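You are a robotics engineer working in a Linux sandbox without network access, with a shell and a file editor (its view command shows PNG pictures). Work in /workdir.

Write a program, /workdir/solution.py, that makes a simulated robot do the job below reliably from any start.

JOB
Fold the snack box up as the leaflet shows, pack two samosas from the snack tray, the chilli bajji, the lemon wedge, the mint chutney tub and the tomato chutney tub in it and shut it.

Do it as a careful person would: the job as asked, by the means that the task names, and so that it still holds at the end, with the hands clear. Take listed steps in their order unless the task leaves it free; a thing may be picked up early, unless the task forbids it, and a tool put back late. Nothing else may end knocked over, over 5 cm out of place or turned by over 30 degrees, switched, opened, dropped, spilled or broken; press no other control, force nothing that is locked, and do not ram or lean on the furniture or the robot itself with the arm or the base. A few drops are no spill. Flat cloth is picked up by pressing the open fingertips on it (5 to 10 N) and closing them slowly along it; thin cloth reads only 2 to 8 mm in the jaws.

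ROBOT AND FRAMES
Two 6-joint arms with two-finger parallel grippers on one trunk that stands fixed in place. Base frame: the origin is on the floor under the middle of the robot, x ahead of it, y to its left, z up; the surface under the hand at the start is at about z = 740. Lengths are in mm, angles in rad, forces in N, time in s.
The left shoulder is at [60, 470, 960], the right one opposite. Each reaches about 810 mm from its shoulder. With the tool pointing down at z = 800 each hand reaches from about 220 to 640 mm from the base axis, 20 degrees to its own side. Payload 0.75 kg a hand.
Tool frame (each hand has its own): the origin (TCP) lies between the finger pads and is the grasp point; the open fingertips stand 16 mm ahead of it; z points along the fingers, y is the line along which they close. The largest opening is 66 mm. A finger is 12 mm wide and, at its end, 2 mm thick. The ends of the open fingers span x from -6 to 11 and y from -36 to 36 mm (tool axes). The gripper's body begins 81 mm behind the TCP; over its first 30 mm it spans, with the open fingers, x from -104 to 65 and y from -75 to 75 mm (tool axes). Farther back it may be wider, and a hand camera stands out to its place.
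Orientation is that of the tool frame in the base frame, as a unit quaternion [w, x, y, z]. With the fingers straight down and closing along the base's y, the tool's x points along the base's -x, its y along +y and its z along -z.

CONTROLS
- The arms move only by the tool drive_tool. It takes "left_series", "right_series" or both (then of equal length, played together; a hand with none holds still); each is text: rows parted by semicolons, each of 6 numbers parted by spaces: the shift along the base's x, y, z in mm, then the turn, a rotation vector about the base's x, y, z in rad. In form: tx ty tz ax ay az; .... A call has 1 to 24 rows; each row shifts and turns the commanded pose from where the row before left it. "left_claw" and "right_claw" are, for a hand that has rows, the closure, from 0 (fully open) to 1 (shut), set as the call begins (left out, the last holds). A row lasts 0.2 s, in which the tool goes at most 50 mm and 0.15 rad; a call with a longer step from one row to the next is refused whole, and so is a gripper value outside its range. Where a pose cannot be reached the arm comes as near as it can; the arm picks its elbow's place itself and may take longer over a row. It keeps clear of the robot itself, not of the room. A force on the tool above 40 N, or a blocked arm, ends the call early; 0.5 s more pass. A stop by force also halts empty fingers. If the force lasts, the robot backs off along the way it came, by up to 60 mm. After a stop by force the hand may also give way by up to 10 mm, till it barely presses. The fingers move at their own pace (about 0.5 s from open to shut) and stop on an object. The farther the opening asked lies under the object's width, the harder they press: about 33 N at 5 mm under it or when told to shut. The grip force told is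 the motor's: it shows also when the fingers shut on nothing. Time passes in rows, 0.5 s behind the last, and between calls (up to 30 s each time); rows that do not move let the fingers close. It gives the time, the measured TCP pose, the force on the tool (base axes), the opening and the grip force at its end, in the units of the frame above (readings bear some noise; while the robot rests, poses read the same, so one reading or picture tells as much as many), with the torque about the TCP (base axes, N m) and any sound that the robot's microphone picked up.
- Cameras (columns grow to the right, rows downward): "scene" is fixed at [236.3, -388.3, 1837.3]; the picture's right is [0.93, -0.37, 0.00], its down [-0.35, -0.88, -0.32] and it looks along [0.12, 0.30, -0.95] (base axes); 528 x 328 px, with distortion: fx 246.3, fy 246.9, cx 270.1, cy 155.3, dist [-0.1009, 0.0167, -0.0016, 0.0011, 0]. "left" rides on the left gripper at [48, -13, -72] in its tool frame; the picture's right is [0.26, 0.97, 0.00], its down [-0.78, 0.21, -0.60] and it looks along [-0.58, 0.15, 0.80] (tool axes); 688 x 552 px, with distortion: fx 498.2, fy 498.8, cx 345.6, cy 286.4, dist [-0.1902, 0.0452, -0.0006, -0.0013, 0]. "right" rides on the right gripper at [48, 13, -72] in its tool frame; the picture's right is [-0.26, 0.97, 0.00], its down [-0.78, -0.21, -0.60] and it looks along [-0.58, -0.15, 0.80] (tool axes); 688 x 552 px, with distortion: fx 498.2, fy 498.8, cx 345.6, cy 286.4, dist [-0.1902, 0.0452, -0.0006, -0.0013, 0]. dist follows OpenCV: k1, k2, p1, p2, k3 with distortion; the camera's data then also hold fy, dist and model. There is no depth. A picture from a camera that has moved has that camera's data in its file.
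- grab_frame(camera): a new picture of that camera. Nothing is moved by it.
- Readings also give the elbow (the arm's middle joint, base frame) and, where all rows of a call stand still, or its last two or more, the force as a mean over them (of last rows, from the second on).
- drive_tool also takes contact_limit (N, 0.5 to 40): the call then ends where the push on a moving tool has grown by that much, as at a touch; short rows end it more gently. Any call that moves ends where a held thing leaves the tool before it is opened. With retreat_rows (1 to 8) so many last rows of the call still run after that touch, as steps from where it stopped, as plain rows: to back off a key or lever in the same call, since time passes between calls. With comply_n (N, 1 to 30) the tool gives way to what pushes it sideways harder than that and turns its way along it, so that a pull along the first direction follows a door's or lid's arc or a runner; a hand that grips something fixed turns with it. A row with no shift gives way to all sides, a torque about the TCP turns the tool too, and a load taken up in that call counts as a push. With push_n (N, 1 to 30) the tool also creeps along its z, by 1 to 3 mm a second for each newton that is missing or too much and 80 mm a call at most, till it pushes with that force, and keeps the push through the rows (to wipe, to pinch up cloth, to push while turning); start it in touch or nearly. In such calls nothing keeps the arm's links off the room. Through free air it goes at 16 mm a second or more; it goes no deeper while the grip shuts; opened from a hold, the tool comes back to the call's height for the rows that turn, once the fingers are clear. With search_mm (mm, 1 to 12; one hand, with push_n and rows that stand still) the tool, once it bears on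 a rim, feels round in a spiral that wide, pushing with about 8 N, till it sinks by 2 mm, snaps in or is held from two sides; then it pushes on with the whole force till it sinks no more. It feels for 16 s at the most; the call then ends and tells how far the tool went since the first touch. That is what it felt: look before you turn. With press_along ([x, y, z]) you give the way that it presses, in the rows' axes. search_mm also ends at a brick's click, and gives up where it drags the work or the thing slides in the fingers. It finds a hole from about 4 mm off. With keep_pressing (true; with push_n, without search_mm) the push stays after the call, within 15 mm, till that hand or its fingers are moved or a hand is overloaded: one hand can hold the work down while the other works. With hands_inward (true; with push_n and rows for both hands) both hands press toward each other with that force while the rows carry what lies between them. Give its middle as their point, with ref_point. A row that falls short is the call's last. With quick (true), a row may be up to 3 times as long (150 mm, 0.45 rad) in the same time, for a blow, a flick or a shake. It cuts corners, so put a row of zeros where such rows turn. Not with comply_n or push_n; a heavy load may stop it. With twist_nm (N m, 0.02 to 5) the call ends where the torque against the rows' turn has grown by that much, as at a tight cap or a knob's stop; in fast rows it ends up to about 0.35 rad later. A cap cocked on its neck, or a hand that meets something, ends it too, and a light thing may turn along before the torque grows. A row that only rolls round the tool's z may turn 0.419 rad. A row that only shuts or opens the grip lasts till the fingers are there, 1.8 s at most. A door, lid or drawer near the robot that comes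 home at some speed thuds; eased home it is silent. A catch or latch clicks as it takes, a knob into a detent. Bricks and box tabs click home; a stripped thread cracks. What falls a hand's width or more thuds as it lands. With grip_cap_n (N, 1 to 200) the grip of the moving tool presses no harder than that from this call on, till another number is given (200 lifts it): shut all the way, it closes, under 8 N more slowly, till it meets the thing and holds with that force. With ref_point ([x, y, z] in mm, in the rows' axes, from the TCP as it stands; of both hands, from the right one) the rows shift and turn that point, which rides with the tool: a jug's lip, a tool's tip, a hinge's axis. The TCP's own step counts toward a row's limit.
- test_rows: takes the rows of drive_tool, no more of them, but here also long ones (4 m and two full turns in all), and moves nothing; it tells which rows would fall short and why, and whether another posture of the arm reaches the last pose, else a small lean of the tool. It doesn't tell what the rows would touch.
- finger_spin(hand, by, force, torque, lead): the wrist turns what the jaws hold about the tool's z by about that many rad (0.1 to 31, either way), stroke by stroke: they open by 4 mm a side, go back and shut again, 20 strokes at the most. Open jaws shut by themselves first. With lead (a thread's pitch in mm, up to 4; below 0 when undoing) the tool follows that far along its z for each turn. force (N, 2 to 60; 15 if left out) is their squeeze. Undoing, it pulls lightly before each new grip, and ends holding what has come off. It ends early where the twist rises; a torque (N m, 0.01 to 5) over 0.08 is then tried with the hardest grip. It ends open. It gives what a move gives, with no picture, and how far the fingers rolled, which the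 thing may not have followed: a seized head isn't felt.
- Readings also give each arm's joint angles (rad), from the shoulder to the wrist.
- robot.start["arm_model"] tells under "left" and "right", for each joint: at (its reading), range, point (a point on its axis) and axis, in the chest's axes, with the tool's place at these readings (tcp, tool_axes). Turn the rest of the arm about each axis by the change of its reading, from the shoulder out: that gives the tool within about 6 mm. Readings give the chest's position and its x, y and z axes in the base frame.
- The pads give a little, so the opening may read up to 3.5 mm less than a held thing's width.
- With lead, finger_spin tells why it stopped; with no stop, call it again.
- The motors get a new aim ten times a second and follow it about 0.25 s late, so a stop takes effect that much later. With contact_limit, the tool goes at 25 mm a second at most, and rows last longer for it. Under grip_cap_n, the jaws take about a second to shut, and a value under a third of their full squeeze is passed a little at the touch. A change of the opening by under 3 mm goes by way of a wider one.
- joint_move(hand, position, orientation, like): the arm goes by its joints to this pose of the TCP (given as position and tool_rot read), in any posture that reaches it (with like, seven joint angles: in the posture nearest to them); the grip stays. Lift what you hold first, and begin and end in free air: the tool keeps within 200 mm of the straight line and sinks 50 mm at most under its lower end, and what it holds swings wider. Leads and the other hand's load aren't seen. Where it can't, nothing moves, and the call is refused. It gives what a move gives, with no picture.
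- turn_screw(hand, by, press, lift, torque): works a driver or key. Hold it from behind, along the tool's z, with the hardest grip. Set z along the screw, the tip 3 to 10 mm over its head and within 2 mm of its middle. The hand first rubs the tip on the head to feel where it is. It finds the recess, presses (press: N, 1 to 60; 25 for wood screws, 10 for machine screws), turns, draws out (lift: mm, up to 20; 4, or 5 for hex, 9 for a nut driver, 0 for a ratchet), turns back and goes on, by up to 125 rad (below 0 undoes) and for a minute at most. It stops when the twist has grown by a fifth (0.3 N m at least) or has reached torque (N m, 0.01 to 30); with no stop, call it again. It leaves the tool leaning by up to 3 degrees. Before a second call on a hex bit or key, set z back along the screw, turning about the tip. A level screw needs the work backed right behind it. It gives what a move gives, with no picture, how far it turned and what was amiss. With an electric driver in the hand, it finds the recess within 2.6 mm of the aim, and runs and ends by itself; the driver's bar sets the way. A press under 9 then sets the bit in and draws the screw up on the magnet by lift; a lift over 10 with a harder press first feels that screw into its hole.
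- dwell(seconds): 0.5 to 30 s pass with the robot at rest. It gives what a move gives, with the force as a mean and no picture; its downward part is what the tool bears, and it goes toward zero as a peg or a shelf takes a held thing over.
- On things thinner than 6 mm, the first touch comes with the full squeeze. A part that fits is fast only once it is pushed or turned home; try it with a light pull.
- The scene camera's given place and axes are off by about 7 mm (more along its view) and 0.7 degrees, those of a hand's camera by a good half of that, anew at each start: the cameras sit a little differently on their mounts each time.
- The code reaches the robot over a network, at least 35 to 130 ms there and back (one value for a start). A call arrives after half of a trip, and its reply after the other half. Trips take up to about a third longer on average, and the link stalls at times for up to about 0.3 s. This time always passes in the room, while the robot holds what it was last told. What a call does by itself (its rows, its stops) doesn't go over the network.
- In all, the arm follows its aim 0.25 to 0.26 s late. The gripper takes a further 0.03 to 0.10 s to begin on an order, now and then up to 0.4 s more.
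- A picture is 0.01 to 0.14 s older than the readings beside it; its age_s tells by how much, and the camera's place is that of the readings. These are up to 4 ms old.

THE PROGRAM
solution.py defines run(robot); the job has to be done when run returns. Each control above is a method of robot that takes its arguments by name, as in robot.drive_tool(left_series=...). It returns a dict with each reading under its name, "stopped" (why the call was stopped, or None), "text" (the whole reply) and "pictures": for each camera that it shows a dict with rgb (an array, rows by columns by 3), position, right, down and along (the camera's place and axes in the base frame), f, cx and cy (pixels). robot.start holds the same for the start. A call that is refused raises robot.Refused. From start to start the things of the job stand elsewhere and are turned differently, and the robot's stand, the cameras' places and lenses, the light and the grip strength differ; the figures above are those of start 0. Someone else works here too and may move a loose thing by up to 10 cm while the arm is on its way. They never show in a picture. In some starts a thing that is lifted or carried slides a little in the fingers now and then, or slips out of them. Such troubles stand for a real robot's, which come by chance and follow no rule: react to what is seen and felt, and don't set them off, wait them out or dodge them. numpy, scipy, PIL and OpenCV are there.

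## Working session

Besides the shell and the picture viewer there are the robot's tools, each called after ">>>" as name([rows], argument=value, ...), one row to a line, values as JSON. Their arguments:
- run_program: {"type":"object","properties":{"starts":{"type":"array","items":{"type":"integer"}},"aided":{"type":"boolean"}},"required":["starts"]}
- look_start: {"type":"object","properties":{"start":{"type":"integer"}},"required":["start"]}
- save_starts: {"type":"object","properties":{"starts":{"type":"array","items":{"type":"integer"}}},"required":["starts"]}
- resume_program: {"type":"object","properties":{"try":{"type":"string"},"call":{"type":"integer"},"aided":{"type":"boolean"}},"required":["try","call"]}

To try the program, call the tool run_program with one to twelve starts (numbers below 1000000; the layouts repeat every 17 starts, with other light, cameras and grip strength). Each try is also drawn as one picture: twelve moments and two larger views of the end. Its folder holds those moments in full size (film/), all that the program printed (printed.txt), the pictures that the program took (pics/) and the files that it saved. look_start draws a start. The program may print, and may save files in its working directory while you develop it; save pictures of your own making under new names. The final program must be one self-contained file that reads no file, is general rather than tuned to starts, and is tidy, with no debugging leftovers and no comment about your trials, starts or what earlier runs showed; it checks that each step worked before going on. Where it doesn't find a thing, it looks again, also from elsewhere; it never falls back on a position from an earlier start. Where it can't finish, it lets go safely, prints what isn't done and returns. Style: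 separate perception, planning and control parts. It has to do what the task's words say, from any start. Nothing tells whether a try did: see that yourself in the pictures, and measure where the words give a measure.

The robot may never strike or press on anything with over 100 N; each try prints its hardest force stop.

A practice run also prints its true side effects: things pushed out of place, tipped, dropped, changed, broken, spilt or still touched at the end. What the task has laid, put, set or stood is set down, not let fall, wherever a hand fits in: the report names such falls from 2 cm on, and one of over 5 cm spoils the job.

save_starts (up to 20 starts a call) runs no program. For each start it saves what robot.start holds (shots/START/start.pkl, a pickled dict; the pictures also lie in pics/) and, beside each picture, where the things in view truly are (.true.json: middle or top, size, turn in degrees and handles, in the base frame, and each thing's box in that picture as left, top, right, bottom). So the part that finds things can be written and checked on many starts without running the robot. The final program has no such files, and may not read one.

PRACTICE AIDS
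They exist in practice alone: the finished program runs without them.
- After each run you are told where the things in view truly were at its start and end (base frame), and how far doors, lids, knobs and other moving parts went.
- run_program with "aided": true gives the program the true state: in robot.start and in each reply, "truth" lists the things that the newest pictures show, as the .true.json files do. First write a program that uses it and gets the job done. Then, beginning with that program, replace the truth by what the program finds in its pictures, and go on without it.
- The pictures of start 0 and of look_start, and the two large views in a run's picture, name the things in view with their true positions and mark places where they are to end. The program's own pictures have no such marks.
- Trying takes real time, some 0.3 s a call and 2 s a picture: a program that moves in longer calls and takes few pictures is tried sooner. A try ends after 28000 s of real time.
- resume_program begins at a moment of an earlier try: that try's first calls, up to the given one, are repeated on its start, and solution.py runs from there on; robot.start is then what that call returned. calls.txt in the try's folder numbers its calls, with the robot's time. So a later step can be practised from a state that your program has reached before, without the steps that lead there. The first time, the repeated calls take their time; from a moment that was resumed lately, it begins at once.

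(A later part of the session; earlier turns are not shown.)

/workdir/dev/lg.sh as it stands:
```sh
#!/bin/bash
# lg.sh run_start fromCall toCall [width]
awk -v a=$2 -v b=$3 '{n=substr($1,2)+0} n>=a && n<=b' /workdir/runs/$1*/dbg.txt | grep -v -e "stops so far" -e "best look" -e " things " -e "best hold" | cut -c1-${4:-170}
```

>>> run_program(starts=[3,20,37,17,19,62,42,43,46,47,48,49], aided=true)

```text
start 3: the program ran to its end; ended at 810 s after 338 calls; force stops 0; side effects: none; picture: runs/069_start3/film.png
truly, at the start (base frame, mm): snack box middle [429.0, -191.0, 741.0], turned 29.0 degrees; samosa middle [325.0, 375.0, 762.0], turned -99.0 degrees; snack box inside top [428.0, -189.0, 743.0], turned 29.0 degrees; samosa middle [324.0, 443.0, 762.0], turned -159.0 degrees; chilli bajji middle [395.0, 302.0, 756.0], turned -69.0 degrees; lemon wedge middle [343.0, 276.0, 755.0], turned -59.0 degrees; mint chutney tub middle [241.0, -328.0, 755.0], turned 162.0 degrees; tomato chutney tub middle [362.0, -452.0, 755.0], turned -133.0 degrees; snack box back wall middle [371.0, -85.0, 741.0], turned to -0.0 degrees (shut 90.0, open 0.0); snack box left back ear middle [266.0, -143.0, 741.0], turned to 0.0 degrees (shut 90.0, open 0.0); snack box lid flap middle [263.0, 114.0, 741.0], turned to 0.0 degrees (shut 90.0, open 0.0); snack box right lid wing middle [412.0, 72.0, 741.0], turned to 0.0 degrees (shut 90.0, open 0.0); snack tray middle [344.0, 352.0, 746.0], turned -159.0 degrees; snack box left side middle [323.0, -249.0, 741.0], turned to 0.0 degrees (shut 90.0, open 0.0); snack box lid middle [316.0, 17.0, 741.0], turned to 0.0 degrees (shut 90.0, open 0.0); snack box left lid wing middle [217.0, -34.0, 741.0], turned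 to 0.0 degrees (shut 90.0, open 0.0)
truly, at the end (base frame, mm): snack box middle [431.0, -149.0, 741.0], turned 64.0 degrees; samosa middle [325.0, 375.0, 762.0], turned -99.0 degrees; snack box inside top [430.0, -148.0, 743.0], turned 64.0 degrees; samosa middle [324.0, 443.0, 762.0], turned -159.0 degrees; chilli bajji middle [395.0, 302.0, 756.0], turned -69.0 degrees; lemon wedge middle [343.0, 276.0, 755.0], turned -59.0 degrees; mint chutney tub middle [327.0, -540.0, 755.0], turned 10.0 degrees; tomato chutney tub middle [429.0, -514.0, 755.0], turned -130.0 degrees; snack tray middle [344.0, 352.0, 746.0], turned -159.0 degrees; snack box left side middle [377.0, -257.0, 742.0], turned to 0.3 degrees (shut 90.0, open 0.0); snack box left front ear middle [487.0, -312.0, 742.0], turned to 0.3 degrees (shut 90.0, open 0.0); snack box left back ear middle [270.0, -204.0, 742.0], turned to 0.5 degrees (shut 90.0, open 0.0); snack box front wall middle [539.0, -203.0, 742.0], turned to 0.3 degrees (shut 90.0, open 0.0); snack box wall top middle [564.0, -215.0, 742.0], turned to 0.3 degrees (shut 90.0, open 0.0); snack box left lid wing middle [167.0, -142.0, 742.0], turned to 0.4 degrees (shut 90.0, open 0.0); snack box back wall middle [323.0, -95.0, 742.0], turned to 0.0 degrees (shut 90.0, open 0.0)
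truly, parts that move: snack box back wall turns from 90 (shut) to 0 (open) degrees: -0 at the start, -0.1 to 0.1 on the way, 0 at the end; snack box left back ear turns from 90 (shut) to 0 (open) degrees: 0 at the start, 0 to 0.6 on the way, 0.5 at the end; snack box lid flap turns from 90 (shut) to 0 (open) degrees: 0 at the start, -1 to 0.3 on the way, -0.9 at the end; snack box right lid wing turns from 90 (shut) to 0 (open) degrees: 0 at the start, 0 to 0.5 on the way, 0.5 at the end; snack box left side turns from 90 (shut) to 0 (open) degrees: 0 at the start, 0 to 0.3 on the way, 0.3 at the end; snack box lid turns from 90 (shut) to 0 (open) degrees: 0 at the start, 0 to 0.1 on the way, -0 at the end; snack box left lid wing turns from 90 (shut) to 0 (open) degrees: 0 at the start, 0 to 0.4 on the way, 0.4 at the end; snack box left front ear turns from 90 (shut) to 0 (open) degrees: -0 at the start, -0 to 0.4 on the way, 0.3 at the end

start 20: the program ran to its end; ended at 754 s after 321 calls; force stops 0; side effects: none; picture: runs/069_start20/film.png
truly, at the start (base frame, mm): snack box middle [429.0, -191.0, 741.0], turned 29.0 degrees; samosa middle [325.0, 375.0, 762.0], turned -99.0 degrees; snack box inside top [428.0, -189.0, 743.0], turned 29.0 degrees; samosa middle [324.0, 443.0, 762.0], turned -159.0 degrees; chilli bajji middle [395.0, 302.0, 756.0], turned -69.0 degrees; lemon wedge middle [343.0, 276.0, 755.0], turned -59.0 degrees; mint chutney tub middle [241.0, -328.0, 755.0], turned 162.0 degrees; tomato chutney tub middle [362.0, -452.0, 755.0], turned -133.0 degrees; snack box back wall middle [371.0, -85.0, 741.0], turned to -0.0 degrees (shut 90.0, open 0.0); snack box lid flap middle [263.0, 114.0, 741.0],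 turned to 0.0 degrees (shut 90.0, open 0.0); snack box left side middle [323.0, -249.0, 741.0], turned to 0.0 degrees (shut 90.0, open 0.0); snack box right lid wing middle [412.0, 72.0, 741.0], turned to 0.0 degrees (shut 90.0, open 0.0); snack box left back ear middle [266.0, -143.0, 741.0], turned to 0.0 degrees (shut 90.0, open 0.0); snack box lid middle [316.0, 17.0, 741.0], turned to 0.0 degrees (shut 90.0, open 0.0); snack box right side middle [535.0, -133.0, 741.0], turned to 0.0 degrees (shut 90.0, open 0.0); snack box right back ear middle [477.0, -28.0, 741.0], turned to 0.0 degrees (shut 90.0, open 0.0)
truly, at the end (base frame, mm): snack box middle [427.0, -167.0, 741.0], turned 54.0 degrees; samosa middle [325.0, 375.0, 762.0], turned -99.0 degrees; snack box inside top [425.0, -166.0, 743.0], turned 54.0 degrees; samosa middle [324.0, 443.0, 762.0], turned -159.0 degrees; chilli bajji middle [395.0, 302.0, 756.0], turned -69.0 degrees; lemon wedge middle [343.0, 276.0, 755.0], turned -59.0 degrees; mint chutney tub middle [329.0, -539.0, 755.0], turned 162.0 degrees; tomato chutney tub middle [436.0, -516.0, 755.0], turned -141.0 degrees; snack tray middle [344.0, 352.0, 746.0], turned -159.0 degrees; snack box left front ear middle [455.0, -337.0, 742.0], turned to 0.2 degrees (shut 90.0, open 0.0); snack box left side middle [356.0, -265.0, 742.0], turned to 0.3 degrees (shut 90.0, open 0.0); snack box left back ear middle [259.0, -194.0, 742.0], turned to 0.3 degrees (shut 90.0, open 0.0); snack box front wall middle [524.0, -238.0, 742.0], turned to 0.1 degrees (shut 90.0, open 0.0); snack box wall top middle [547.0, -255.0, 742.0], turned to 0.3 degrees (shut 90.0, open 0.0); snack box inner wall middle [568.0, -270.0, 742.0], turned to 0.2 degrees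 (shut 90.0, open 0.0); snack box back wall middle [329.0, -96.0, 741.0], turned to 0.0 degrees (shut 90.0, open 0.0)
truly, parts that move: snack box back wall turns from 90 (shut) to 0 (open) degrees: -0 at the start, -0.1 to 0.1 on the way, 0 at the end; snack box lid flap turns from 90 (shut) to 0 (open) degrees: 0 at the start, -0.1 to 0.3 on the way, -0.1 at the end; snack box left side turns from 90 (shut) to 0 (open) degrees: 0 at the start, 0 to 0.3 on the way, 0.3 at the end; snack box right lid wing turns from 90 (shut) to 0 (open) degrees: 0 at the start, 0 to 0.5 on the way, 0.5 at the end; snack box left back ear turns from 90 (shut) to 0 (open) degrees: 0 at the start, 0 to 0.3 on the way, 0.3 at the end; snack box lid turns from 90 (shut) to 0 (open) degrees: 0 at the start, 0 to 0.1 on the way, 0 at the end; snack box right side turns from 90 (shut) to 0 (open) degrees: 0 at the start, 0 to 0.2 on the way, 0.2 at the end; snack box right back ear turns from 90 (shut) to 0 (open) degrees: 0 at the start, 0 to 0.3 on the way, 0.2 at the end

start 37: the program ran to its end; ended at 872 s after 373 calls; force stops 0; side effects: none; picture: runs/069_start37/film.png
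truly, at the start (base frame, mm): snack box middle [429.0, -191.0, 741.0], turned 29.0 degrees; samosa middle [325.0, 375.0, 762.0], turned -99.0 degrees; snack box inside top [428.0, -189.0, 743.0], turned 29.0 degrees; samosa middle [324.0, 443.0, 762.0], turned -159.0 degrees; chilli bajji middle [395.0, 302.0, 756.0], turned -69.0 degrees; lemon wedge middle [343.0, 276.0, 755.0], turned -59.0 degrees; mint chutney tub middle [241.0, -328.0, 755.0], turned 162.0 degrees; tomato chutney tub middle [362.0, -452.0, 755.0], turned -133.0 degrees; snack box lid flap middle [263.0, 114.0, 741.0], turned to 0.0 degrees (shut 90.0, open 0.0); snack box right lid wing middle [412.0, 72.0, 741.0], turned to 0.0 degrees (shut 90.0, open 0.0); snack box lid middle [316.0, 17.0, 741.0], turned to 0.0 degrees (shut 90.0, open 0.0); snack box back wall middle [371.0, -85.0, 741.0], turned to -0.0 degrees (shut 90.0, open 0.0); snack box left back ear middle [266.0, -143.0, 741.0], turned to 0.0 degrees (shut 90.0, open 0.0); snack box left lid wing middle [217.0, -34.0, 741.0], turned to 0.0 degrees (shut 90.0, open 0.0); snack tray middle [344.0, 352.0, 746.0], turned -159.0 degrees; snack box right back ear middle [477.0, -28.0, 741.0], turned to 0.0 degrees (shut 90.0, open 0.0)
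truly, at the end (base frame, mm): snack box middle [429.0, -147.0, 742.0], turned 73.0 degrees; samosa middle [325.0, 375.0, 762.0], turned -99.0 degrees; snack box inside top [427.0, -147.0, 743.0], turned 73.0 degrees; samosa middle [324.0, 443.0, 762.0], turned -159.0 degrees; chilli bajji middle [395.0, 302.0, 756.0], turned -69.0 degrees; lemon wedge middle [343.0, 276.0, 755.0], turned -59.0 degrees; mint chutney tub middle [326.0, -537.0, 755.0], turned 10.0 degrees; tomato chutney tub middle [427.0, -513.0, 755.0], turned -136.0 degrees; snack tray middle [344.0, 352.0, 746.0], turned -159.0 degrees; snack box left side middle [393.0, -263.0, 742.0], turned to 0.3 degrees (shut 90.0, open 0.0); snack box left back ear middle [278.0, -227.0, 742.0], turned to 0.4 degrees (shut 90.0, open 0.0); snack box left front ear middle [509.0, -299.0, 742.0], turned to 0.3 degrees (shut 90.0, open 0.0); snack box left lid wing middle [167.0, -182.0, 742.0], turned to 0.3 degrees (shut 90.0, open 0.0); snack box back wall middle [313.0, -111.0, 742.0], turned to 0.0 degrees (shut 90.0, open 0.0); snack box front wall middle [544.0, -183.0, 742.0], turned to 0.2 degrees (shut 90.0, open 0.0); snack box wall top middle [570.0, -192.0, 742.0], turned to 0.3 degrees (shut 90.0, open 0.0)
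truly, parts that move: snack box lid flap turns from 90 (shut) to 0 (open) degrees: 0 at the start, -0.7 to 0.3 on the way, -0.7 at the end; snack box right lid wing turns from 90 (shut) to 0 (open) degrees: 0 at the start, 0 to 0.4 on the way, 0.3 at the end; snack box lid turns from 90 (shut) to 0 (open) degrees: 0 at the start, -0.1 to 0.1 on the way, -0 at the end; snack box back wall turns from 90 (shut) to 0 (open) degrees: -0 at the start, -0.1 to 0.1 on the way, 0 at the end; snack box left back ear turns from 90 (shut) to 0 (open) degrees: 0 at the start, 0 to 0.5 on the way, 0.4 at the end; snack box left lid wing turns from 90 (shut) to 0 (open) degrees: 0 at the start, 0 to 0.3 on the way, 0.3 at the end; snack box right back ear turns from 90 (shut) to 0 (open) degrees: 0 at the start, 0 to 0.6 on the way, 0.6 at the end; snack box left front ear turns from 90 (shut) to 0 (open) degrees: -0 at the start, -0 to 0.3 on the way, 0.3 at the end

start 17: the program ran to its end; ended at 1334 s after 562 calls; force stops 0; side effects: none; picture: runs/069_start17/film.png
truly, at the start (base frame, mm): snack box middle [461.0, 15.0, 741.0], turned 158.0 degrees; samosa middle [375.0, 326.0, 762.0], turned -34.0 degrees; snack box inside top [460.0, 13.0, 743.0], turned 158.0 degrees; samosa middle [430.0, 365.0, 762.0], turned 26.0 degrees; chilli bajji middle [450.0, 465.0, 756.0], turned 56.0 degrees; lemon wedge middle [500.0, 437.0, 755.0], turned 66.0 degrees; mint chutney tub middle [421.0, -384.0, 755.0], turned 104.0 degrees; tomato chutney tub middle [470.0, -486.0, 755.0], turned 14.0 degrees; snack box right front ear middle [396.0, 174.0, 741.0], turned to -0.0 degrees (shut 90.0, open 0.0); snack box right back ear middle [304.0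, -50.0, 741.0], turned to 0.0 degrees (shut 90.0, open 0.0); snack box right lid wing middle [267.0, -164.0, 741.0], turned to 0.0 degrees (shut 90.0, open 0.0); snack box right side middle [349.0, 61.0, 741.0], turned to 0.0 degrees (shut 90.0, open 0.0); snack box back wall middle [415.0, -97.0, 741.0], turned to -0.0 degrees (shut 90.0, open 0.0); snack box front wall middle [507.0, 126.0, 741.0], turned to -0.0 degrees (shut 90.0, open 0.0); snack box wall top middle [517.0, 152.0, 741.0], turned to -0.0 degrees (shut 90.0, open 0.0); snack box inner wall middle [528.0, 176.0, 741.0], turned to 0.0 degrees (shut 90.0, open 0.0)
truly, at the end (base frame, mm): snack box inside top [384.0, 1.0, 743.0], turned 179.0 degrees; snack tray middle [434.0, 393.0, 746.0], turned -34.0 degrees; snack box wall top middle [386.0, 96.0, 790.0], turned to 89.4 degrees (shut 90.0, open 0.0); snack box back wall middle [383.0, -95.0, 766.0], turned to 87.5 degrees (shut 90.0, open 0.0); snack box front wall middle [386.0, 99.0, 766.0], turned to 89.4 degrees (shut 90.0, open 0.0); snack box inner wall middle [386.0, 92.0, 766.0], turned to 89.8 degrees (shut 90.0, open 0.0); snack box lid flap middle [386.0, 88.0, 764.0], turned to 85.5 degrees (shut 90.0, open 0.0)
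truly, parts that move: snack box right front ear turns from 90 (shut) to 0 (open) degrees: -0 at the start, -0.6 to 150.4 on the way, 89.6 at the end; snack box right back ear turns from 90 (shut) to 0 (open) degrees: 0 at the start, -14.4 to 149.6 on the way, 89.4 at the end; snack box right lid wing turns from 90 (shut) to 0 (open) degrees: 0 at the start, 0 to 168.6 on the way, 98.7 at the end; snack box right side turns from 90 (shut) to 0 (open) degrees: 0 at the start, 0 to 141.5 on the way, 89.1 at the end; snack box back wall turns from 90 (shut) to 0 (open) degrees: -0 at the start, -1.4 to 90.5 on the way, 87.5 at the end; snack box front wall turns from 90 (shut) to 0 (open) degrees: -0 at the start, -0 to 90.6 on the way, 89.4 at the end; snack box wall top turns from 90 (shut) to 0 (open) degrees: -0 at the start, -0 to 98 on the way, 89.4 at the end; snack box inner wall turns from 90 (shut) to 0 (open) degrees: 0 at the start, 0 to 110.5 on the way, 89.8 at the end

start 19: the program ran to its end; ended at 1266 s after 540 calls; force stops 0; side effects: none; picture: runs/069_start19/film.png
truly, at the start (base frame, mm): snack box middle [424.0, -28.0, 741.0], turned 170.0 degrees; samosa middle [589.0, 349.0, 762.0], turned -73.0 degrees; snack box inside top [423.0, -29.0, 743.0], turned 170.0 degrees; samosa middle [558.0, 410.0, 762.0], turned -133.0 degrees; chilli bajji middle [684.0, 313.0, 756.0], turned -43.0 degrees; lemon wedge middle [648.0, 268.0, 755.0], turned -33.0 degrees; mint chutney tub middle [380.0, -489.0, 755.0], turned -46.0 degrees; tomato chutney tub middle [504.0, -466.0, 755.0], turned -18.0 degrees; snack box right back ear middle [284.0, -125.0, 741.0], turned to 0.0 degrees (shut 90.0, open 0.0); snack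 box back wall middle [403.0, -147.0, 741.0], turned to -0.0 degrees (shut 90.0, open 0.0); snack box right side middle [305.0, -7.0, 741.0], turned to 0.0 degrees (shut 90.0, open 0.0); snack box right lid wing middle [273.0, -244.0, 741.0], turned to 0.0 degrees (shut 90.0, open 0.0); snack box lid middle [383.0, -260.0, 741.0], turned to 0.0 degrees (shut 90.0, open 0.0); snack box left back ear middle [521.0, -167.0, 741.0], turned to 0.0 degrees (shut 90.0, open 0.0); snack box left side middle [542.0, -49.0, 741.0], turned to 0.0 degrees (shut 90.0, open 0.0); snack box right front ear middle [326.0, 114.0, 741.0], turned to -0.0 degrees (shut 90.0, open 0.0)
truly, at the end (base frame, mm): snack box inside top [398.0, 10.0, 743.0], turned 176.0 degrees; snack box wall top middle [405.0, 105.0, 790.0], turned to 89.8 degrees (shut 90.0, open 0.0); snack box front wall middle [405.0, 108.0, 766.0], turned to 89.4 degrees (shut 90.0, open 0.0); snack box inner wall middle [405.0, 101.0, 766.0], turned to 89.4 degrees (shut 90.0, open 0.0); snack box lid flap middle [404.0, 96.0, 765.0], turned to 85.6 degrees (shut 90.0, open 0.0); snack box back wall middle [391.0, -86.0, 766.0], turned to 87.5 degrees (shut 90.0, open 0.0); snack tray middle [623.0, 337.0, 746.0], turned -132.0 degrees
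truly, parts that move: snack box right back ear turns from 90 (shut) to 0 (open) degrees: 0 at the start, -20.3 to 149.5 on the way, 89.4 at the end; snack box back wall turns from 90 (shut) to 0 (open) degrees: -0 at the start, -1.8 to 90.5 on the way, 87.5 at the end; snack box right side turns from 90 (shut) to 0 (open) degrees: 0 at the start, 0 to 143.4 on the way, 89.5 at the end; snack box right lid wing turns from 90 (shut) to 0 (open) degrees: 0 at the start, 0 to 165.2 on the way, 97.7 at the end; snack box lid turns from 90 (shut) to 0 (open) degrees: 0 at the start, -1 to 94.1 on the way, 94.1 at the end; snack box left back ear turns from 90 (shut) to 0 (open) degrees: 0 at the start, -6.6 to 149 on the way, 89.5 at the end; snack box left side turns from 90 (shut) to 0 (open) degrees: 0 at the start, 0 to 137.7 on the way, 90.9 at the end; snack box right front ear turns from 90 (shut) to 0 (open) degrees: -0 at the start, -8.2 to 149.7 on the way, 89.6 at the end

start 62: the program ran to its end; ended at 1224 s after 513 calls; force stops 0; side effects: none; picture: runs/069_start62/film.png
truly, at the start (base frame, mm): snack box middle [472.0, -16.0, 741.0], turned 179.0 degrees; samosa middle [528.0, 332.0, 762.0], turned 45.0 degrees; snack box inside top [472.0, -18.0, 743.0], turned 179.0 degrees; samosa middle [499.0, 393.0, 762.0], turned 105.0 degrees; chilli bajji middle [405.0, 432.0, 756.0], turned 135.0 degrees; lemon wedge middle [442.0, 476.0, 755.0], turned 145.0 degrees; mint chutney tub middle [418.0, -469.0, 755.0], turned 57.0 degrees; tomato chutney tub middle [658.0, -376.0, 755.0], turned -22.0 degrees; snack box right back ear middle [350.0, -134.0, 741.0], turned to 0.0 degrees (shut 90.0, open 0.0); snack box right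 side middle [352.0, -14.0, 741.0], turned to 0.0 degrees (shut 90.0, open 0.0); snack box back wall middle [470.0, -137.0, 741.0], turned to -0.0 degrees (shut 90.0, open 0.0); snack box right lid wing middle [357.0, -253.0, 741.0], turned to 0.0 degrees (shut 90.0, open 0.0); snack tray middle [472.0, 407.0, 746.0], turned 45.0 degrees; snack box lid middle [468.0, -252.0, 741.0], turned to 0.0 degrees (shut 90.0, open 0.0); snack box inner wall middle [476.0, 159.0, 741.0], turned to 0.0 degrees (shut 90.0, open 0.0); snack box right front ear middle [354.0, 109.0, 741.0], turned to -0.0 degrees (shut 90.0, open 0.0)
truly, at the end (base frame, mm): snack box middle [403.0, 11.0, 741.0], turned 178.0 degrees; snack box inside top [403.0, 9.0, 743.0], turned 178.0 degrees; snack tray middle [472.0, 407.0, 746.0], turned 45.0 degrees; snack box wall top middle [406.0, 104.0, 790.0], turned to 89.8 degrees (shut 90.0, open 0.0); snack box front wall middle [406.0, 107.0, 766.0], turned to 89.4 degrees (shut 90.0, open 0.0); snack box inner wall middle [406.0, 100.0, 766.0], turned to 89.4 degrees (shut 90.0, open 0.0); snack box back wall middle [399.0, -87.0, 766.0], turned to 87.5 degrees (shut 90.0, open 0.0); snack box lid flap middle [406.0, 96.0, 765.0], turned to 85.6 degrees (shut 90.0, open 0.0)
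truly, parts that move: snack box right back ear turns from 90 (shut) to 0 (open) degrees: 0 at the start, -23.7 to 149.9 on the way, 89.4 at the end; snack box right side turns from 90 (shut) to 0 (open) degrees: 0 at the start, 0 to 144.6 on the way, 89.5 at the end; snack box back wall turns from 90 (shut) to 0 (open) degrees: -0 at the start, -1.4 to 88.7 on the way, 87.5 at the end; snack box right lid wing turns from 90 (shut) to 0 (open) degrees: 0 at the start, 0 to 166.8 on the way, 98.6 at the end; snack box lid turns from 90 (shut) to 0 (open) degrees: 0 at the start, -1 to 94 on the way, 94 at the end; snack box inner wall turns from 90 (shut) to 0 (open) degrees: 0 at the start, 0 to 110.4 on the way, 89.4 at the end; snack box right front ear turns from 90 (shut) to 0 (open) degrees: -0 at the start, -10.3 to 149 on the way, 89.6 at the end; snack box lid flap turns from 90 (shut) to 0 (open) degrees: 0 at the start, -26.8 to 100.4 on the way, 85.6 at the end

start 42: the program ran to its end; ended at 1232 s after 515 calls; force stops 0; side effects: none; picture: runs/069_start42/film.png
truly, at the start (base frame, mm): snack box middle [422.0, 31.0, 741.0], turned 177.0 degrees; samosa middle [569.0, 425.0, 762.0], turned 92.0 degrees; snack box inside top [422.0, 29.0, 743.0], turned 177.0 degrees; samosa middle [505.0, 446.0, 762.0], turned 152.0 degrees; chilli bajji middle [412.0, 405.0, 756.0], turned -178.0 degrees; lemon wedge middle [405.0, 462.0, 755.0], turned -168.0 degrees; mint chutney tub middle [642.0, -427.0, 755.0], turned 151.0 degrees; tomato chutney tub middle [315.0, -388.0, 755.0], turned 179.0 degrees; snack box right back ear middle [295.0, -83.0, 741.0], turned to 0.0 degrees (shut 90.0, open 0.0); snack tray middle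 [476.0, 436.0, 746.0], turned 92.0 degrees; snack box right side middle [301.0, 37.0, 741.0], turned to 0.0 degrees (shut 90.0, open 0.0); snack box right lid wing middle [298.0, -203.0, 741.0], turned to 0.0 degrees (shut 90.0, open 0.0); snack box back wall middle [415.0, -90.0, 741.0], turned to -0.0 degrees (shut 90.0, open 0.0); snack box inner wall middle [431.0, 206.0, 741.0], turned to 0.0 degrees (shut 90.0, open 0.0); snack box lid middle [409.0, -205.0, 741.0], turned to 0.0 degrees (shut 90.0, open 0.0); snack box wall top middle [430.0, 179.0, 741.0], turned to -0.0 degrees (shut 90.0, open 0.0)
truly, at the end (base frame, mm): snack box inside top [394.0, 16.0, 743.0], turned -178.0 degrees; snack tray middle [474.0, 440.0, 746.0], turned 92.0 degrees; snack box wall top middle [390.0, 111.0, 789.0], turned to 90.8 degrees (shut 90.0, open 0.0); snack box front wall middle [390.0, 115.0, 766.0], turned to 89.4 degrees (shut 90.0, open 0.0); snack box inner wall middle [390.0, 108.0, 766.0], turned to 88.3 degrees (shut 90.0, open 0.0); snack box lid flap middle [390.0, 103.0, 765.0], turned to 85.8 degrees (shut 90.0, open 0.0); snack box back wall middle [398.0, -80.0, 766.0], turned to 87.5 degrees (shut 90.0, open 0.0); snack box lid middle [394.0, 11.0, 787.0], turned to 93.9 degrees (shut 90.0, open 0.0)
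truly, parts that move: snack box right back ear turns from 90 (shut) to 0 (open) degrees: 0 at the start, -14.2 to 150.3 on the way, 89.4 at the end; snack box right side turns from 90 (shut) to 0 (open) degrees: 0 at the start, 0 to 141.3 on the way, 89.2 at the end; snack box right lid wing turns from 90 (shut) to 0 (open) degrees: 0 at the start, 0 to 167.9 on the way, 98.8 at the end; snack box back wall turns from 90 (shut) to 0 (open) degrees: -0 at the start, -1.9 to 89.2 on the way, 87.5 at the end; snack box inner wall turns from 90 (shut) to 0 (open) degrees: 0 at the start, 0 to 110.2 on the way, 88.3 at the end; snack box lid turns from 90 (shut) to 0 (open) degrees: 0 at the start, -1 to 93.9 on the way, 93.9 at the end; snack box wall top turns from 90 (shut) to 0 (open) degrees: -0 at the start, -0 to 97.7 on the way, 90.8 at the end; snack box lid flap turns from 90 (shut) to 0 (open) degrees: 0 at the start, -11 to 102.8 on the way, 85.8 at the end

start 43: the program ran to its end; ended at 1301 s after 536 calls; force stops 0; side effects: none; picture: runs/069_start43/film.png
truly, at the start (base frame, mm): snack box middle [362.0, -20.0, 741.0], turned 165.0 degrees; samosa middle [375.0, 367.0, 762.0], turned -128.0 degrees; snack box inside top [361.0, -22.0, 743.0], turned 165.0 degrees; samosa middle [406.0, 426.0, 762.0], turned 172.0 degrees; chilli bajji middle [400.0, 268.0, 756.0], turned -98.0 degrees; lemon wedge middle [342.0, 271.0, 755.0], turned -88.0 degrees; mint chutney tub middle [549.0, -372.0, 755.0], turned -14.0 degrees; tomato chutney tub middle [376.0, -478.0, 755.0], turned -30.0 degrees; snack box inner wall middle [408.0, 148.0, 741.0], turned to 0.0 degrees (shut 90.0, open 0.0); snack box wall top middle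 [401.0, 122.0, 741.0], turned to -0.0 degrees (shut 90.0, open 0.0); snack box right front ear middle [278.0, 130.0, 741.0], turned to -0.0 degrees (shut 90.0, open 0.0); snack box front wall middle [394.0, 96.0, 741.0], turned to -0.0 degrees (shut 90.0, open 0.0); snack tray middle [380.0, 337.0, 746.0], turned 172.0 degrees; snack box right side middle [245.0, 12.0, 741.0], turned to 0.0 degrees (shut 90.0, open 0.0); snack box right back ear middle [214.0, -104.0, 741.0], turned to 0.0 degrees (shut 90.0, open 0.0); snack box back wall middle [329.0, -137.0, 741.0], turned to -0.0 degrees (shut 90.0, open 0.0)
truly, at the end (base frame, mm): snack box middle [383.0, 20.0, 741.0], turned 178.0 degrees; snack box inside top [382.0, 18.0, 743.0], turned 178.0 degrees; snack tray middle [380.0, 327.0, 746.0], turned 172.0 degrees; snack box wall top middle [385.0, 113.0, 789.0], turned to 91.3 degrees (shut 90.0, open 0.0); snack box front wall middle [385.0, 117.0, 766.0], turned to 89.4 degrees (shut 90.0, open 0.0); snack box inner wall middle [385.0, 109.0, 766.0], turned to 87.9 degrees (shut 90.0, open 0.0); snack box lid flap middle [385.0, 105.0, 765.0], turned to 85.7 degrees (shut 90.0, open 0.0); snack box back wall middle [380.0, -78.0, 766.0], turned to 87.5 degrees (shut 90.0, open 0.0); snack box right side middle [286.0, 23.0, 766.0], turned to 89.5 degrees (shut 90.0, open 0.0)
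truly, parts that move: snack box inner wall turns from 90 (shut) to 0 (open) degrees: 0 at the start, 0 to 110.8 on the way, 87.9 at the end; snack box wall top turns from 90 (shut) to 0 (open) degrees: -0 at the start, -0 to 98 on the way, 91.3 at the end; snack box right front ear turns from 90 (shut) to 0 (open) degrees: -0 at the start, -0.7 to 149.7 on the way, 89.6 at the end; snack box front wall turns from 90 (shut) to 0 (open) degrees: -0 at the start, -0 to 90.6 on the way, 89.4 at the end; snack box right side turns from 90 (shut) to 0 (open) degrees: 0 at the start, 0 to 140.2 on the way, 89.5 at the end; snack box right back ear turns from 90 (shut) to 0 (open) degrees: 0 at the start, -11.8 to 149.8 on the way, 89.4 at the end; snack box back wall turns from 90 (shut) to 0 (open) degrees: -0 at the start, -1.4 to 90.5 on the way, 87.5 at the end; snack box lid flap turns from 90 (shut) to 0 (open) degrees: 0 at the start, -24 to 102 on the way, 85.7 at the end

start 46: the program ran to its end; ended at 1462 s after 677 calls; force stops 0; side effects: none; picture: runs/069_start46/film.png
truly, at the start (base frame, mm): snack box middle [392.0, -49.0, 741.0], turned 179.0 degrees; samosa middle [465.0, 308.0, 762.0], turned -105.0 degrees; snack box inside top [391.0, -51.0, 743.0], turned 179.0 degrees; samosa middle [520.0, 270.0, 762.0], turned -45.0 degrees; chilli bajji middle [621.0, 283.0, 756.0], turned -15.0 degrees; lemon wedge middle [611.0, 227.0, 755.0], turned -5.0 degrees; mint chutney tub middle [535.0, -433.0, 755.0], turned -118.0 degrees; tomato chutney tub middle [483.0, -553.0, 755.0], turned -14.0 degrees; snack box right side middle [271.0, -47.0, 741.0], turned to 0.0 degrees (shut 90.0, open 0.0); snack box right back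 ear middle [269.0, -167.0, 741.0], turned to 0.0 degrees (shut 90.0, open 0.0); snack box back wall middle [390.0, -170.0, 741.0], turned to -0.0 degrees (shut 90.0, open 0.0); snack box right lid wing middle [277.0, -287.0, 741.0], turned to 0.0 degrees (shut 90.0, open 0.0); snack box right front ear middle [273.0, 75.0, 741.0], turned to -0.0 degrees (shut 90.0, open 0.0); snack box lid middle [388.0, -285.0, 741.0], turned to 0.0 degrees (shut 90.0, open 0.0); snack box front wall middle [393.0, 72.0, 741.0], turned to -0.0 degrees (shut 90.0, open 0.0); snack box wall top middle [394.0, 99.0, 741.0], turned to -0.0 degrees (shut 90.0, open 0.0)
truly, at the end (base frame, mm): snack box inside top [375.0, 13.0, 743.0], turned 180.0 degrees; snack box wall top middle [375.0, 108.0, 790.0], turned to 89.8 degrees (shut 90.0, open 0.0); snack tray middle [552.0, 270.0, 746.0], turned -105.0 degrees; snack box front wall middle [375.0, 111.0, 766.0], turned to 89.4 degrees (shut 90.0, open 0.0); snack box inner wall middle [375.0, 104.0, 766.0], turned to 89.3 degrees (shut 90.0, open 0.0); snack box lid flap middle [375.0, 99.0, 764.0], turned to 85.5 degrees (shut 90.0, open 0.0); snack box back wall middle [375.0, -83.0, 766.0], turned to 87.5 degrees (shut 90.0, open 0.0)
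truly, parts that move: snack box right side turns from 90 (shut) to 0 (open) degrees: 0 at the start, 0 to 142.4 on the way, 89.1 at the end; snack box right back ear turns from 90 (shut) to 0 (open) degrees: 0 at the start, -17.5 to 150.4 on the way, 89.4 at the end; snack box back wall turns from 90 (shut) to 0 (open) degrees: -0 at the start, -2 to 90.5 on the way, 87.5 at the end; snack box right lid wing turns from 90 (shut) to 0 (open) degrees: 0 at the start, 0 to 167.6 on the way, 95.5 at the end; snack box right front ear turns from 90 (shut) to 0 (open) degrees: -0 at the start, -5.7 to 149.5 on the way, 89.6 at the end; snack box lid turns from 90 (shut) to 0 (open) degrees: 0 at the start, -1 to 94.2 on the way, 94.2 at the end; snack box front wall turns from 90 (shut) to 0 (open) degrees: -0 at the start, -0 to 90.8 on the way, 89.4 at the end; snack box wall top turns from 90 (shut) to 0 (open) degrees: -0 at the start, -0 to 98.1 on the way, 89.8 at the end

start 47: the program ran to its end; ended at 1300 s after 545 calls; force stops 0; side effects: none; picture: runs/069_start47/film.png
truly, at the start (base frame, mm): snack box middle [438.0, -32.0, 741.0], turned 169.0 degrees; samosa middle [488.0, 349.0, 762.0], turned 163.0 degrees; snack box inside top [437.0, -34.0, 743.0], turned 169.0 degrees; samosa middle [555.0, 342.0, 762.0], turned 103.0 degrees; chilli bajji middle [405.0, 290.0, 756.0], turned -167.0 degrees; lemon wedge middle [387.0, 345.0, 755.0], turned -157.0 degrees; mint chutney tub middle [566.0, -440.0, 755.0], turned -9.0 degrees; tomato chutney tub middle [422.0, -486.0, 755.0], turned 140.0 degrees; snack box right front ear middle [343.0, 111.0, 741.0], turned to -0.0 degrees (shut 90.0, open 0.0); snack box right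 back ear middle [297.0, -128.0, 741.0], turned to 0.0 degrees (shut 90.0, open 0.0); snack box inner wall middle [471.0, 139.0, 741.0], turned to 0.0 degrees (shut 90.0, open 0.0); snack box wall top middle [466.0, 113.0, 741.0], turned to -0.0 degrees (shut 90.0, open 0.0); snack box back wall middle [415.0, -151.0, 741.0], turned to -0.0 degrees (shut 90.0, open 0.0); snack tray middle [462.0, 334.0, 746.0], turned 103.0 degrees; snack box right side middle [319.0, -10.0, 741.0], turned to 0.0 degrees (shut 90.0, open 0.0); snack box front wall middle [461.0, 86.0, 741.0], turned to -0.0 degrees (shut 90.0, open 0.0)
truly, at the end (base frame, mm): snack box inside top [388.0, 9.0, 743.0], turned 179.0 degrees; snack tray middle [469.0, 332.0, 746.0], turned 105.0 degrees; snack box wall top middle [389.0, 104.0, 790.0], turned to 90.2 degrees (shut 90.0, open 0.0); snack box front wall middle [389.0, 107.0, 766.0], turned to 89.4 degrees (shut 90.0, open 0.0); snack box inner wall middle [389.0, 100.0, 766.0], turned to 88.9 degrees (shut 90.0, open 0.0); snack box lid flap middle [389.0, 96.0, 764.0], turned to 85.3 degrees (shut 90.0, open 0.0); snack box back wall middle [387.0, -87.0, 766.0], turned to 87.5 degrees (shut 90.0, open 0.0)
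truly, parts that move: snack box right front ear turns from 90 (shut) to 0 (open) degrees: -0 at the start, -0.9 to 150 on the way, 89.6 at the end; snack box right back ear turns from 90 (shut) to 0 (open) degrees: 0 at the start, -14.1 to 149.6 on the way, 89.4 at the end; snack box inner wall turns from 90 (shut) to 0 (open) degrees: 0 at the start, 0 to 108.1 on the way, 88.9 at the end; snack box wall top turns from 90 (shut) to 0 (open) degrees: -0 at the start, -0 to 98 on the way, 90.2 at the end; snack box back wall turns from 90 (shut) to 0 (open) degrees: -0 at the start, -1.6 to 90.5 on the way, 87.5 at the end; snack box right side turns from 90 (shut) to 0 (open) degrees: 0 at the start, 0 to 141.3 on the way, 89.2 at the end; snack box front wall turns from 90 (shut) to 0 (open) degrees: -0 at the start, -0 to 90.6 on the way, 89.4 at the end; snack box lid flap turns from 90 (shut) to 0 (open) degrees: 0 at the start, -14.5 to 99.6 on the way, 85.3 at the end

start 48: the program ran to its end; ended at 1262 s after 544 calls; force stops 0; side effects: none; picture: runs/069_start48/film.png
truly, at the start (base frame, mm): snack box middle [448.0, -47.0, 741.0], turned 173.0 degrees; samosa middle [583.0, 335.0, 762.0], turned 161.0 degrees; snack box inside top [448.0, -49.0, 743.0], turned 173.0 degrees; samosa middle [650.0, 324.0, 762.0], turned 101.0 degrees; chilli bajji middle [498.0, 280.0, 756.0], turned -169.0 degrees; lemon wedge middle [483.0, 336.0, 755.0], turned -159.0 degrees; mint chutney tub middle [395.0, -500.0, 755.0], turned -27.0 degrees; tomato chutney tub middle [587.0, -502.0, 755.0], turned -36.0 degrees; snack box back wall middle [433.0, -167.0, 741.0], turned to -0.0 degrees (shut 90.0, open 0.0); snack box right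 back ear middle [313.0, -151.0, 741.0], turned to 0.0 degrees (shut 90.0, open 0.0); snack box lid middle [418.0, -282.0, 741.0], turned to 0.0 degrees (shut 90.0, open 0.0); snack box right lid wing middle [307.0, -270.0, 741.0], turned to 0.0 degrees (shut 90.0, open 0.0); snack box right side middle [328.0, -32.0, 741.0], turned to 0.0 degrees (shut 90.0, open 0.0); snack box left back ear middle [552.0, -182.0, 741.0], turned to 0.0 degrees (shut 90.0, open 0.0); snack box right front ear middle [344.0, 90.0, 741.0], turned to -0.0 degrees (shut 90.0, open 0.0); snack box left lid wing middle [527.0, -299.0, 741.0], turned to 0.0 degrees (shut 90.0, open 0.0)
truly, at the end (base frame, mm): snack box middle [398.0, -5.0, 741.0], turned 174.0 degrees; snack box inside top [398.0, -7.0, 743.0], turned 174.0 degrees; snack tray middle [557.0, 320.0, 746.0], turned 101.0 degrees; snack box wall top middle [407.0, 88.0, 790.0], turned to 90.5 degrees (shut 90.0, open 0.0); snack box back wall middle [388.0, -102.0, 766.0], turned to 87.5 degrees (shut 90.0, open 0.0); snack box front wall middle [407.0, 92.0, 766.0], turned to 89.4 degrees (shut 90.0, open 0.0); snack box inner wall middle [407.0, 84.0, 766.0], turned to 88.7 degrees (shut 90.0, open 0.0); snack box lid flap middle [406.0, 80.0, 764.0], turned to 85.3 degrees (shut 90.0, open 0.0)
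truly, parts that move: snack box back wall turns from 90 (shut) to 0 (open) degrees: -0 at the start, -1.1 to 90.5 on the way, 87.5 at the end; snack box right back ear turns from 90 (shut) to 0 (open) degrees: 0 at the start, -14.6 to 150 on the way, 89.4 at the end; snack box lid turns from 90 (shut) to 0 (open) degrees: 0 at the start, -1 to 94.4 on the way, 94.4 at the end; snack box right lid wing turns from 90 (shut) to 0 (open) degrees: 0 at the start, 0 to 172 on the way, 99.8 at the end; snack box right side turns from 90 (shut) to 0 (open) degrees: 0 at the start, 0 to 141.6 on the way, 89.5 at the end; snack box left back ear turns from 90 (shut) to 0 (open) degrees: 0 at the start, -5.9 to 149.8 on the way, 89.5 at the end; snack box right front ear turns from 90 (shut) to 0 (open) degrees: -0 at the start, -0.7 to 149.6 on the way, 89.6 at the end; snack box left lid wing turns from 90 (shut) to 0 (open) degrees: 0 at the start, 0 to 164.9 on the way, 95.8 at the end

start 49: the program ran to its end; ended at 1384 s after 607 calls; force stops 0; side effects: none; picture: runs/069_start49/film.png
truly, at the start (base frame, mm): snack box middle [457.0, 21.0, 741.0], turned 180.0 degrees; samosa middle [492.0, 417.0, 762.0], turned 162.0 degrees; snack box inside top [457.0, 19.0, 743.0], turned 180.0 degrees; samosa middle [559.0, 407.0, 762.0], turned 102.0 degrees; chilli bajji middle [408.0, 360.0, 756.0], turned -168.0 degrees; lemon wedge middle [392.0, 415.0, 755.0], turned -158.0 degrees; mint chutney tub middle [353.0, -388.0, 755.0], turned 40.0 degrees; tomato chutney tub middle [548.0, -442.0, 755.0], turned -22.0 degrees; snack box right back ear middle [335.0, -98.0, 741.0], turned to 0.0 degrees (shut 90.0, open 0.0); snack box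 inner wall middle [458.0, 196.0, 741.0], turned to 0.0 degrees (shut 90.0, open 0.0); snack tray middle [466.0, 402.0, 746.0], turned 102.0 degrees; snack box wall top middle [458.0, 169.0, 741.0], turned to -0.0 degrees (shut 90.0, open 0.0); snack box right side middle [336.0, 22.0, 741.0], turned to 0.0 degrees (shut 90.0, open 0.0); snack box front wall middle [458.0, 142.0, 741.0], turned to -0.0 degrees (shut 90.0, open 0.0); snack box right front ear middle [337.0, 144.0, 741.0], turned to -0.0 degrees (shut 90.0, open 0.0); snack box right lid wing middle [344.0, -218.0, 741.0], turned to 0.0 degrees (shut 90.0, open 0.0)
truly, at the end (base frame, mm): snack box inside top [401.0, 17.0, 743.0], turned -174.0 degrees; snack tray middle [467.0, 402.0, 746.0], turned 102.0 degrees; snack box wall top middle [391.0, 111.0, 789.0], turned to 90.6 degrees (shut 90.0, open 0.0); snack box front wall middle [390.0, 115.0, 766.0], turned to 89.4 degrees (shut 90.0, open 0.0); snack box inner wall middle [391.0, 107.0, 766.0], turned to 88.5 degrees (shut 90.0, open 0.0); snack box lid flap middle [392.0, 103.0, 765.0], turned to 85.6 degrees (shut 90.0, open 0.0); snack box back wall middle [410.0, -79.0, 766.0], turned to 87.5 degrees (shut 90.0, open 0.0)
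truly, parts that move: snack box right back ear turns from 90 (shut) to 0 (open) degrees: 0 at the start, -9 to 149.4 on the way, 89.4 at the end; snack box inner wall turns from 90 (shut) to 0 (open) degrees: 0 at the start, 0 to 109.2 on the way, 88.5 at the end; snack box wall top turns from 90 (shut) to 0 (open) degrees: -0 at the start, -0 to 97.7 on the way, 90.6 at the end; snack box right side turns from 90 (shut) to 0 (open) degrees: 0 at the start, -0.1 to 138.9 on the way, 89.2 at the end; snack box front wall turns from 90 (shut) to 0 (open) degrees: -0 at the start, -0 to 91 on the way, 89.4 at the end; snack box right front ear turns from 90 (shut) to 0 (open) degrees: -0 at the start, -0.4 to 149.5 on the way, 89.6 at the end; snack box right lid wing turns from 90 (shut) to 0 (open) degrees: 0 at the start, -0.3 to 165.6 on the way, 98 at the end; snack box lid flap turns from 90 (shut) to 0 (open) degrees: 0 at the start, -12.8 to 106.6 on the way, 85.6 at the end
```

```bash
cd /workdir; for r in runs/069_start*; do echo == $r; grep -h -e TROUBLE -e GAVE -e CRASH -e SABOT -e "==== END" -e "hold again" -e pulled $r/dbg.txt | cut -c1-140; done; bash dev/lg.sh 069_start20 20 130 150 | grep -v best | head -60
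```

```text
== runs/069_start17
[311] SABOTAGE [-0. -0. -3.]
[562] ==== END wall 2176 cpu 42
== runs/069_start19
[245] TROUBLE the box does not look as expected
[302] SABOTAGE [-0. -0. -2.]
[540] ==== END wall 2099 cpu 40
== runs/069_start20
[92] TROUBLE the box does not look as expected
[131] TROUBLE the box does not look as expected
[234] TROUBLE found no way to hold the box down
[321] TROUBLE the box does not look as expected
[321] GAVE UP the box does not look as expected
== runs/069_start3
[92] TROUBLE the box does not look as expected
[147] TROUBLE the box does not look as expected
[234] TROUBLE found no way to make room for the work
[338] TROUBLE found no way to hold the box down
[338] GAVE UP found no way to hold the box down
== runs/069_start37
[95] TROUBLE the box does not look as expected
[182] TROUBLE found no way to hold the box down
[286] TROUBLE found no way to hold the box down
[373] TROUBLE the box does not look as expected
[373] GAVE UP the box does not look as expected
== runs/069_start42
[515] ==== END wall 1997 cpu 39
== runs/069_start43
[438] TROUBLE the mint chutney tub is not between the jaws
[451] TROUBLE the mint chutney tub is not where it was
[536] ==== END wall 2080 cpu 43
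== runs/069_start46
[238] TROUBLE the front stands at only 54 degrees
[324] TROUBLE the front stands at only 56 degrees
[677] ==== END wall 2348 cpu 48
== runs/069_start47
[545] ==== END wall 2119 cpu 39
== runs/069_start48
[454] TROUBLE the mint chutney tub is not between the jaws
[544] ==== END wall 2089 cpu 43
== runs/069_start49
[228] TROUBLE the front stands at only 55 degrees
[607] ==== END wall 2282 cpu 43
== runs/069_start62
[248] SABOTAGE [-0. -0. -5.]
[365] TROUBLE an arm was held up (stopped in row 3 (left hand): the held thing left the tool; the commanded pose is now the measured one)
[513] ==== END wall 2004 cpu 41
[42] tray [341.4 352.5] 111.0 [620. -50.]
[43] ==== STEP 2 fold the near side up wall 132 cpu 6
[49] gripped r [  29. -229.    7.] lag [ 0.5 -0.4  1. ] ex [ 0. -1.  5.] w 45.3 sq 7
[51] carried r [ 255. -253.   54.] lag [ 1.7 -0.3 -0.5] ex [ 1. -1. -0.] w 45.3 sq 7
[53] down r [ 256. -252.    8.] lag [ 0.4 -1.  -0.5] ex [ 0. -1. -2.] w 45.3 sq 6
[59] bring [ 350.2 -193.7] -61.37058132667413
[61] hold l [-210.   49.    6.] lag [ 1.   0.7 -1.9] ex [ 2.  0. -9.] w 0.0 sq 18
[63] hold r [ 44. -41.   5.] lag [ 1.  -1.  -0.8] ex [ 0. -1. -7.] w 0.0 sq 18
[64] dragged l [-245.  -20.    6.] lag [-2.  -3.1 -2.5] ex [-0. -3. -8.] w 0.0 sq 18
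[66] dragged r [  10. -111.    5.] lag [-1.8 -3.3 -0.8] ex [-2. -4. -4.] w 0.0 sq 18
[75] look l 125/130 at 366 -196 -61 err 1.0 -1.8 0.6  | 
[75] look r 148/151 at 366 -196 -61 err 1.0 -1.8 0.6  | 
[75] bring [ 392.6 -135.3] -10.48887696366317
[77] hold l [-122.   84.    6.] lag [ 0.8 -0.4 -2.1] ex [ 1. -0. -7.] w 0.0 sq 17
[80] hold r [ 31. -55.   4.] lag [ 0.2 -0.1 -0. ] ex [ 0. -1. -8.] w 0.0 sq 19
[81] dragged l [-181.   27.    6.] lag [ -1.2 -13.   -2.5] ex [-2. -4. -6.] w 0.0 sq 17
[83] dragged r [27. 43.  4.] lag [-5.  -0.9 -0.4] ex [-2.  2. -6.] w 0.0 sq 19
[92] look l 16/144 at 393 -135 -10 err -16.0 17.1 33.9  | 
[92] look r 5/118 at 393 -135 -10 err -16.0 17.1 33.9  | 
[92] TROUBLE the box does not look as expected
[99] look l 116/120 at 392 -160 -44 err 0.7 -0.7 0.4  | 
[99] look r 156/157 at 392 -160 -44 err 0.7 -0.7 0.4  | 
[99] bring [ 370.5 -178.3] -43.95879626335041
[101] hold l [-159.   89.    6.] lag [-0.7  0.8 -2. ] ex [-1.  0. -7.] w 0.0 sq 17
[103] hold r [ 41. -46.   5.] lag [-0.1  1.2 -1.1] ex [-0.  1. -7.] w 0.0 sq 17
[104] dragged l [-159.   70.    7.] lag [-3.9 -8.4 -2.7] ex [-1. -4. -8.] w 0.0 sq 18
[106] dragged r [ 40. -72.   5.] lag [-1.2 -0.6 -0.7] ex [-1. -1. -5.] w 0.0 sq 17
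[115] look l 116/119 at 382 -174 -46 err 0.5 -2.7 1.1  | 
[115] look r 146/148 at 382 -174 -46 err 0.5 -2.7 1.1  | 
[115] bring [ 394.  -121.3] -0.8545447470833974
[117] hold l [-108.   89.    6.] lag [ 0.6  1.5 -2.4] ex [ 1.  0. -8.] w 0.0 sq 17
[119] hold r [  7. -74.   4.] lag [1.7 2.  0.2] ex [ 0.  1. -6.] w 0.0 sq 18
[120] dragged l [-169.   32.    7.] lag [-0.1 -0.1 -2.8] ex [  2.  -3. -10.] w 0.0 sq 17
[122] dragged r [31.  3.  4.] lag [-3.9 -2.5 -0.4] ex [-1.  2. -5.] w 0.0 sq 19
```

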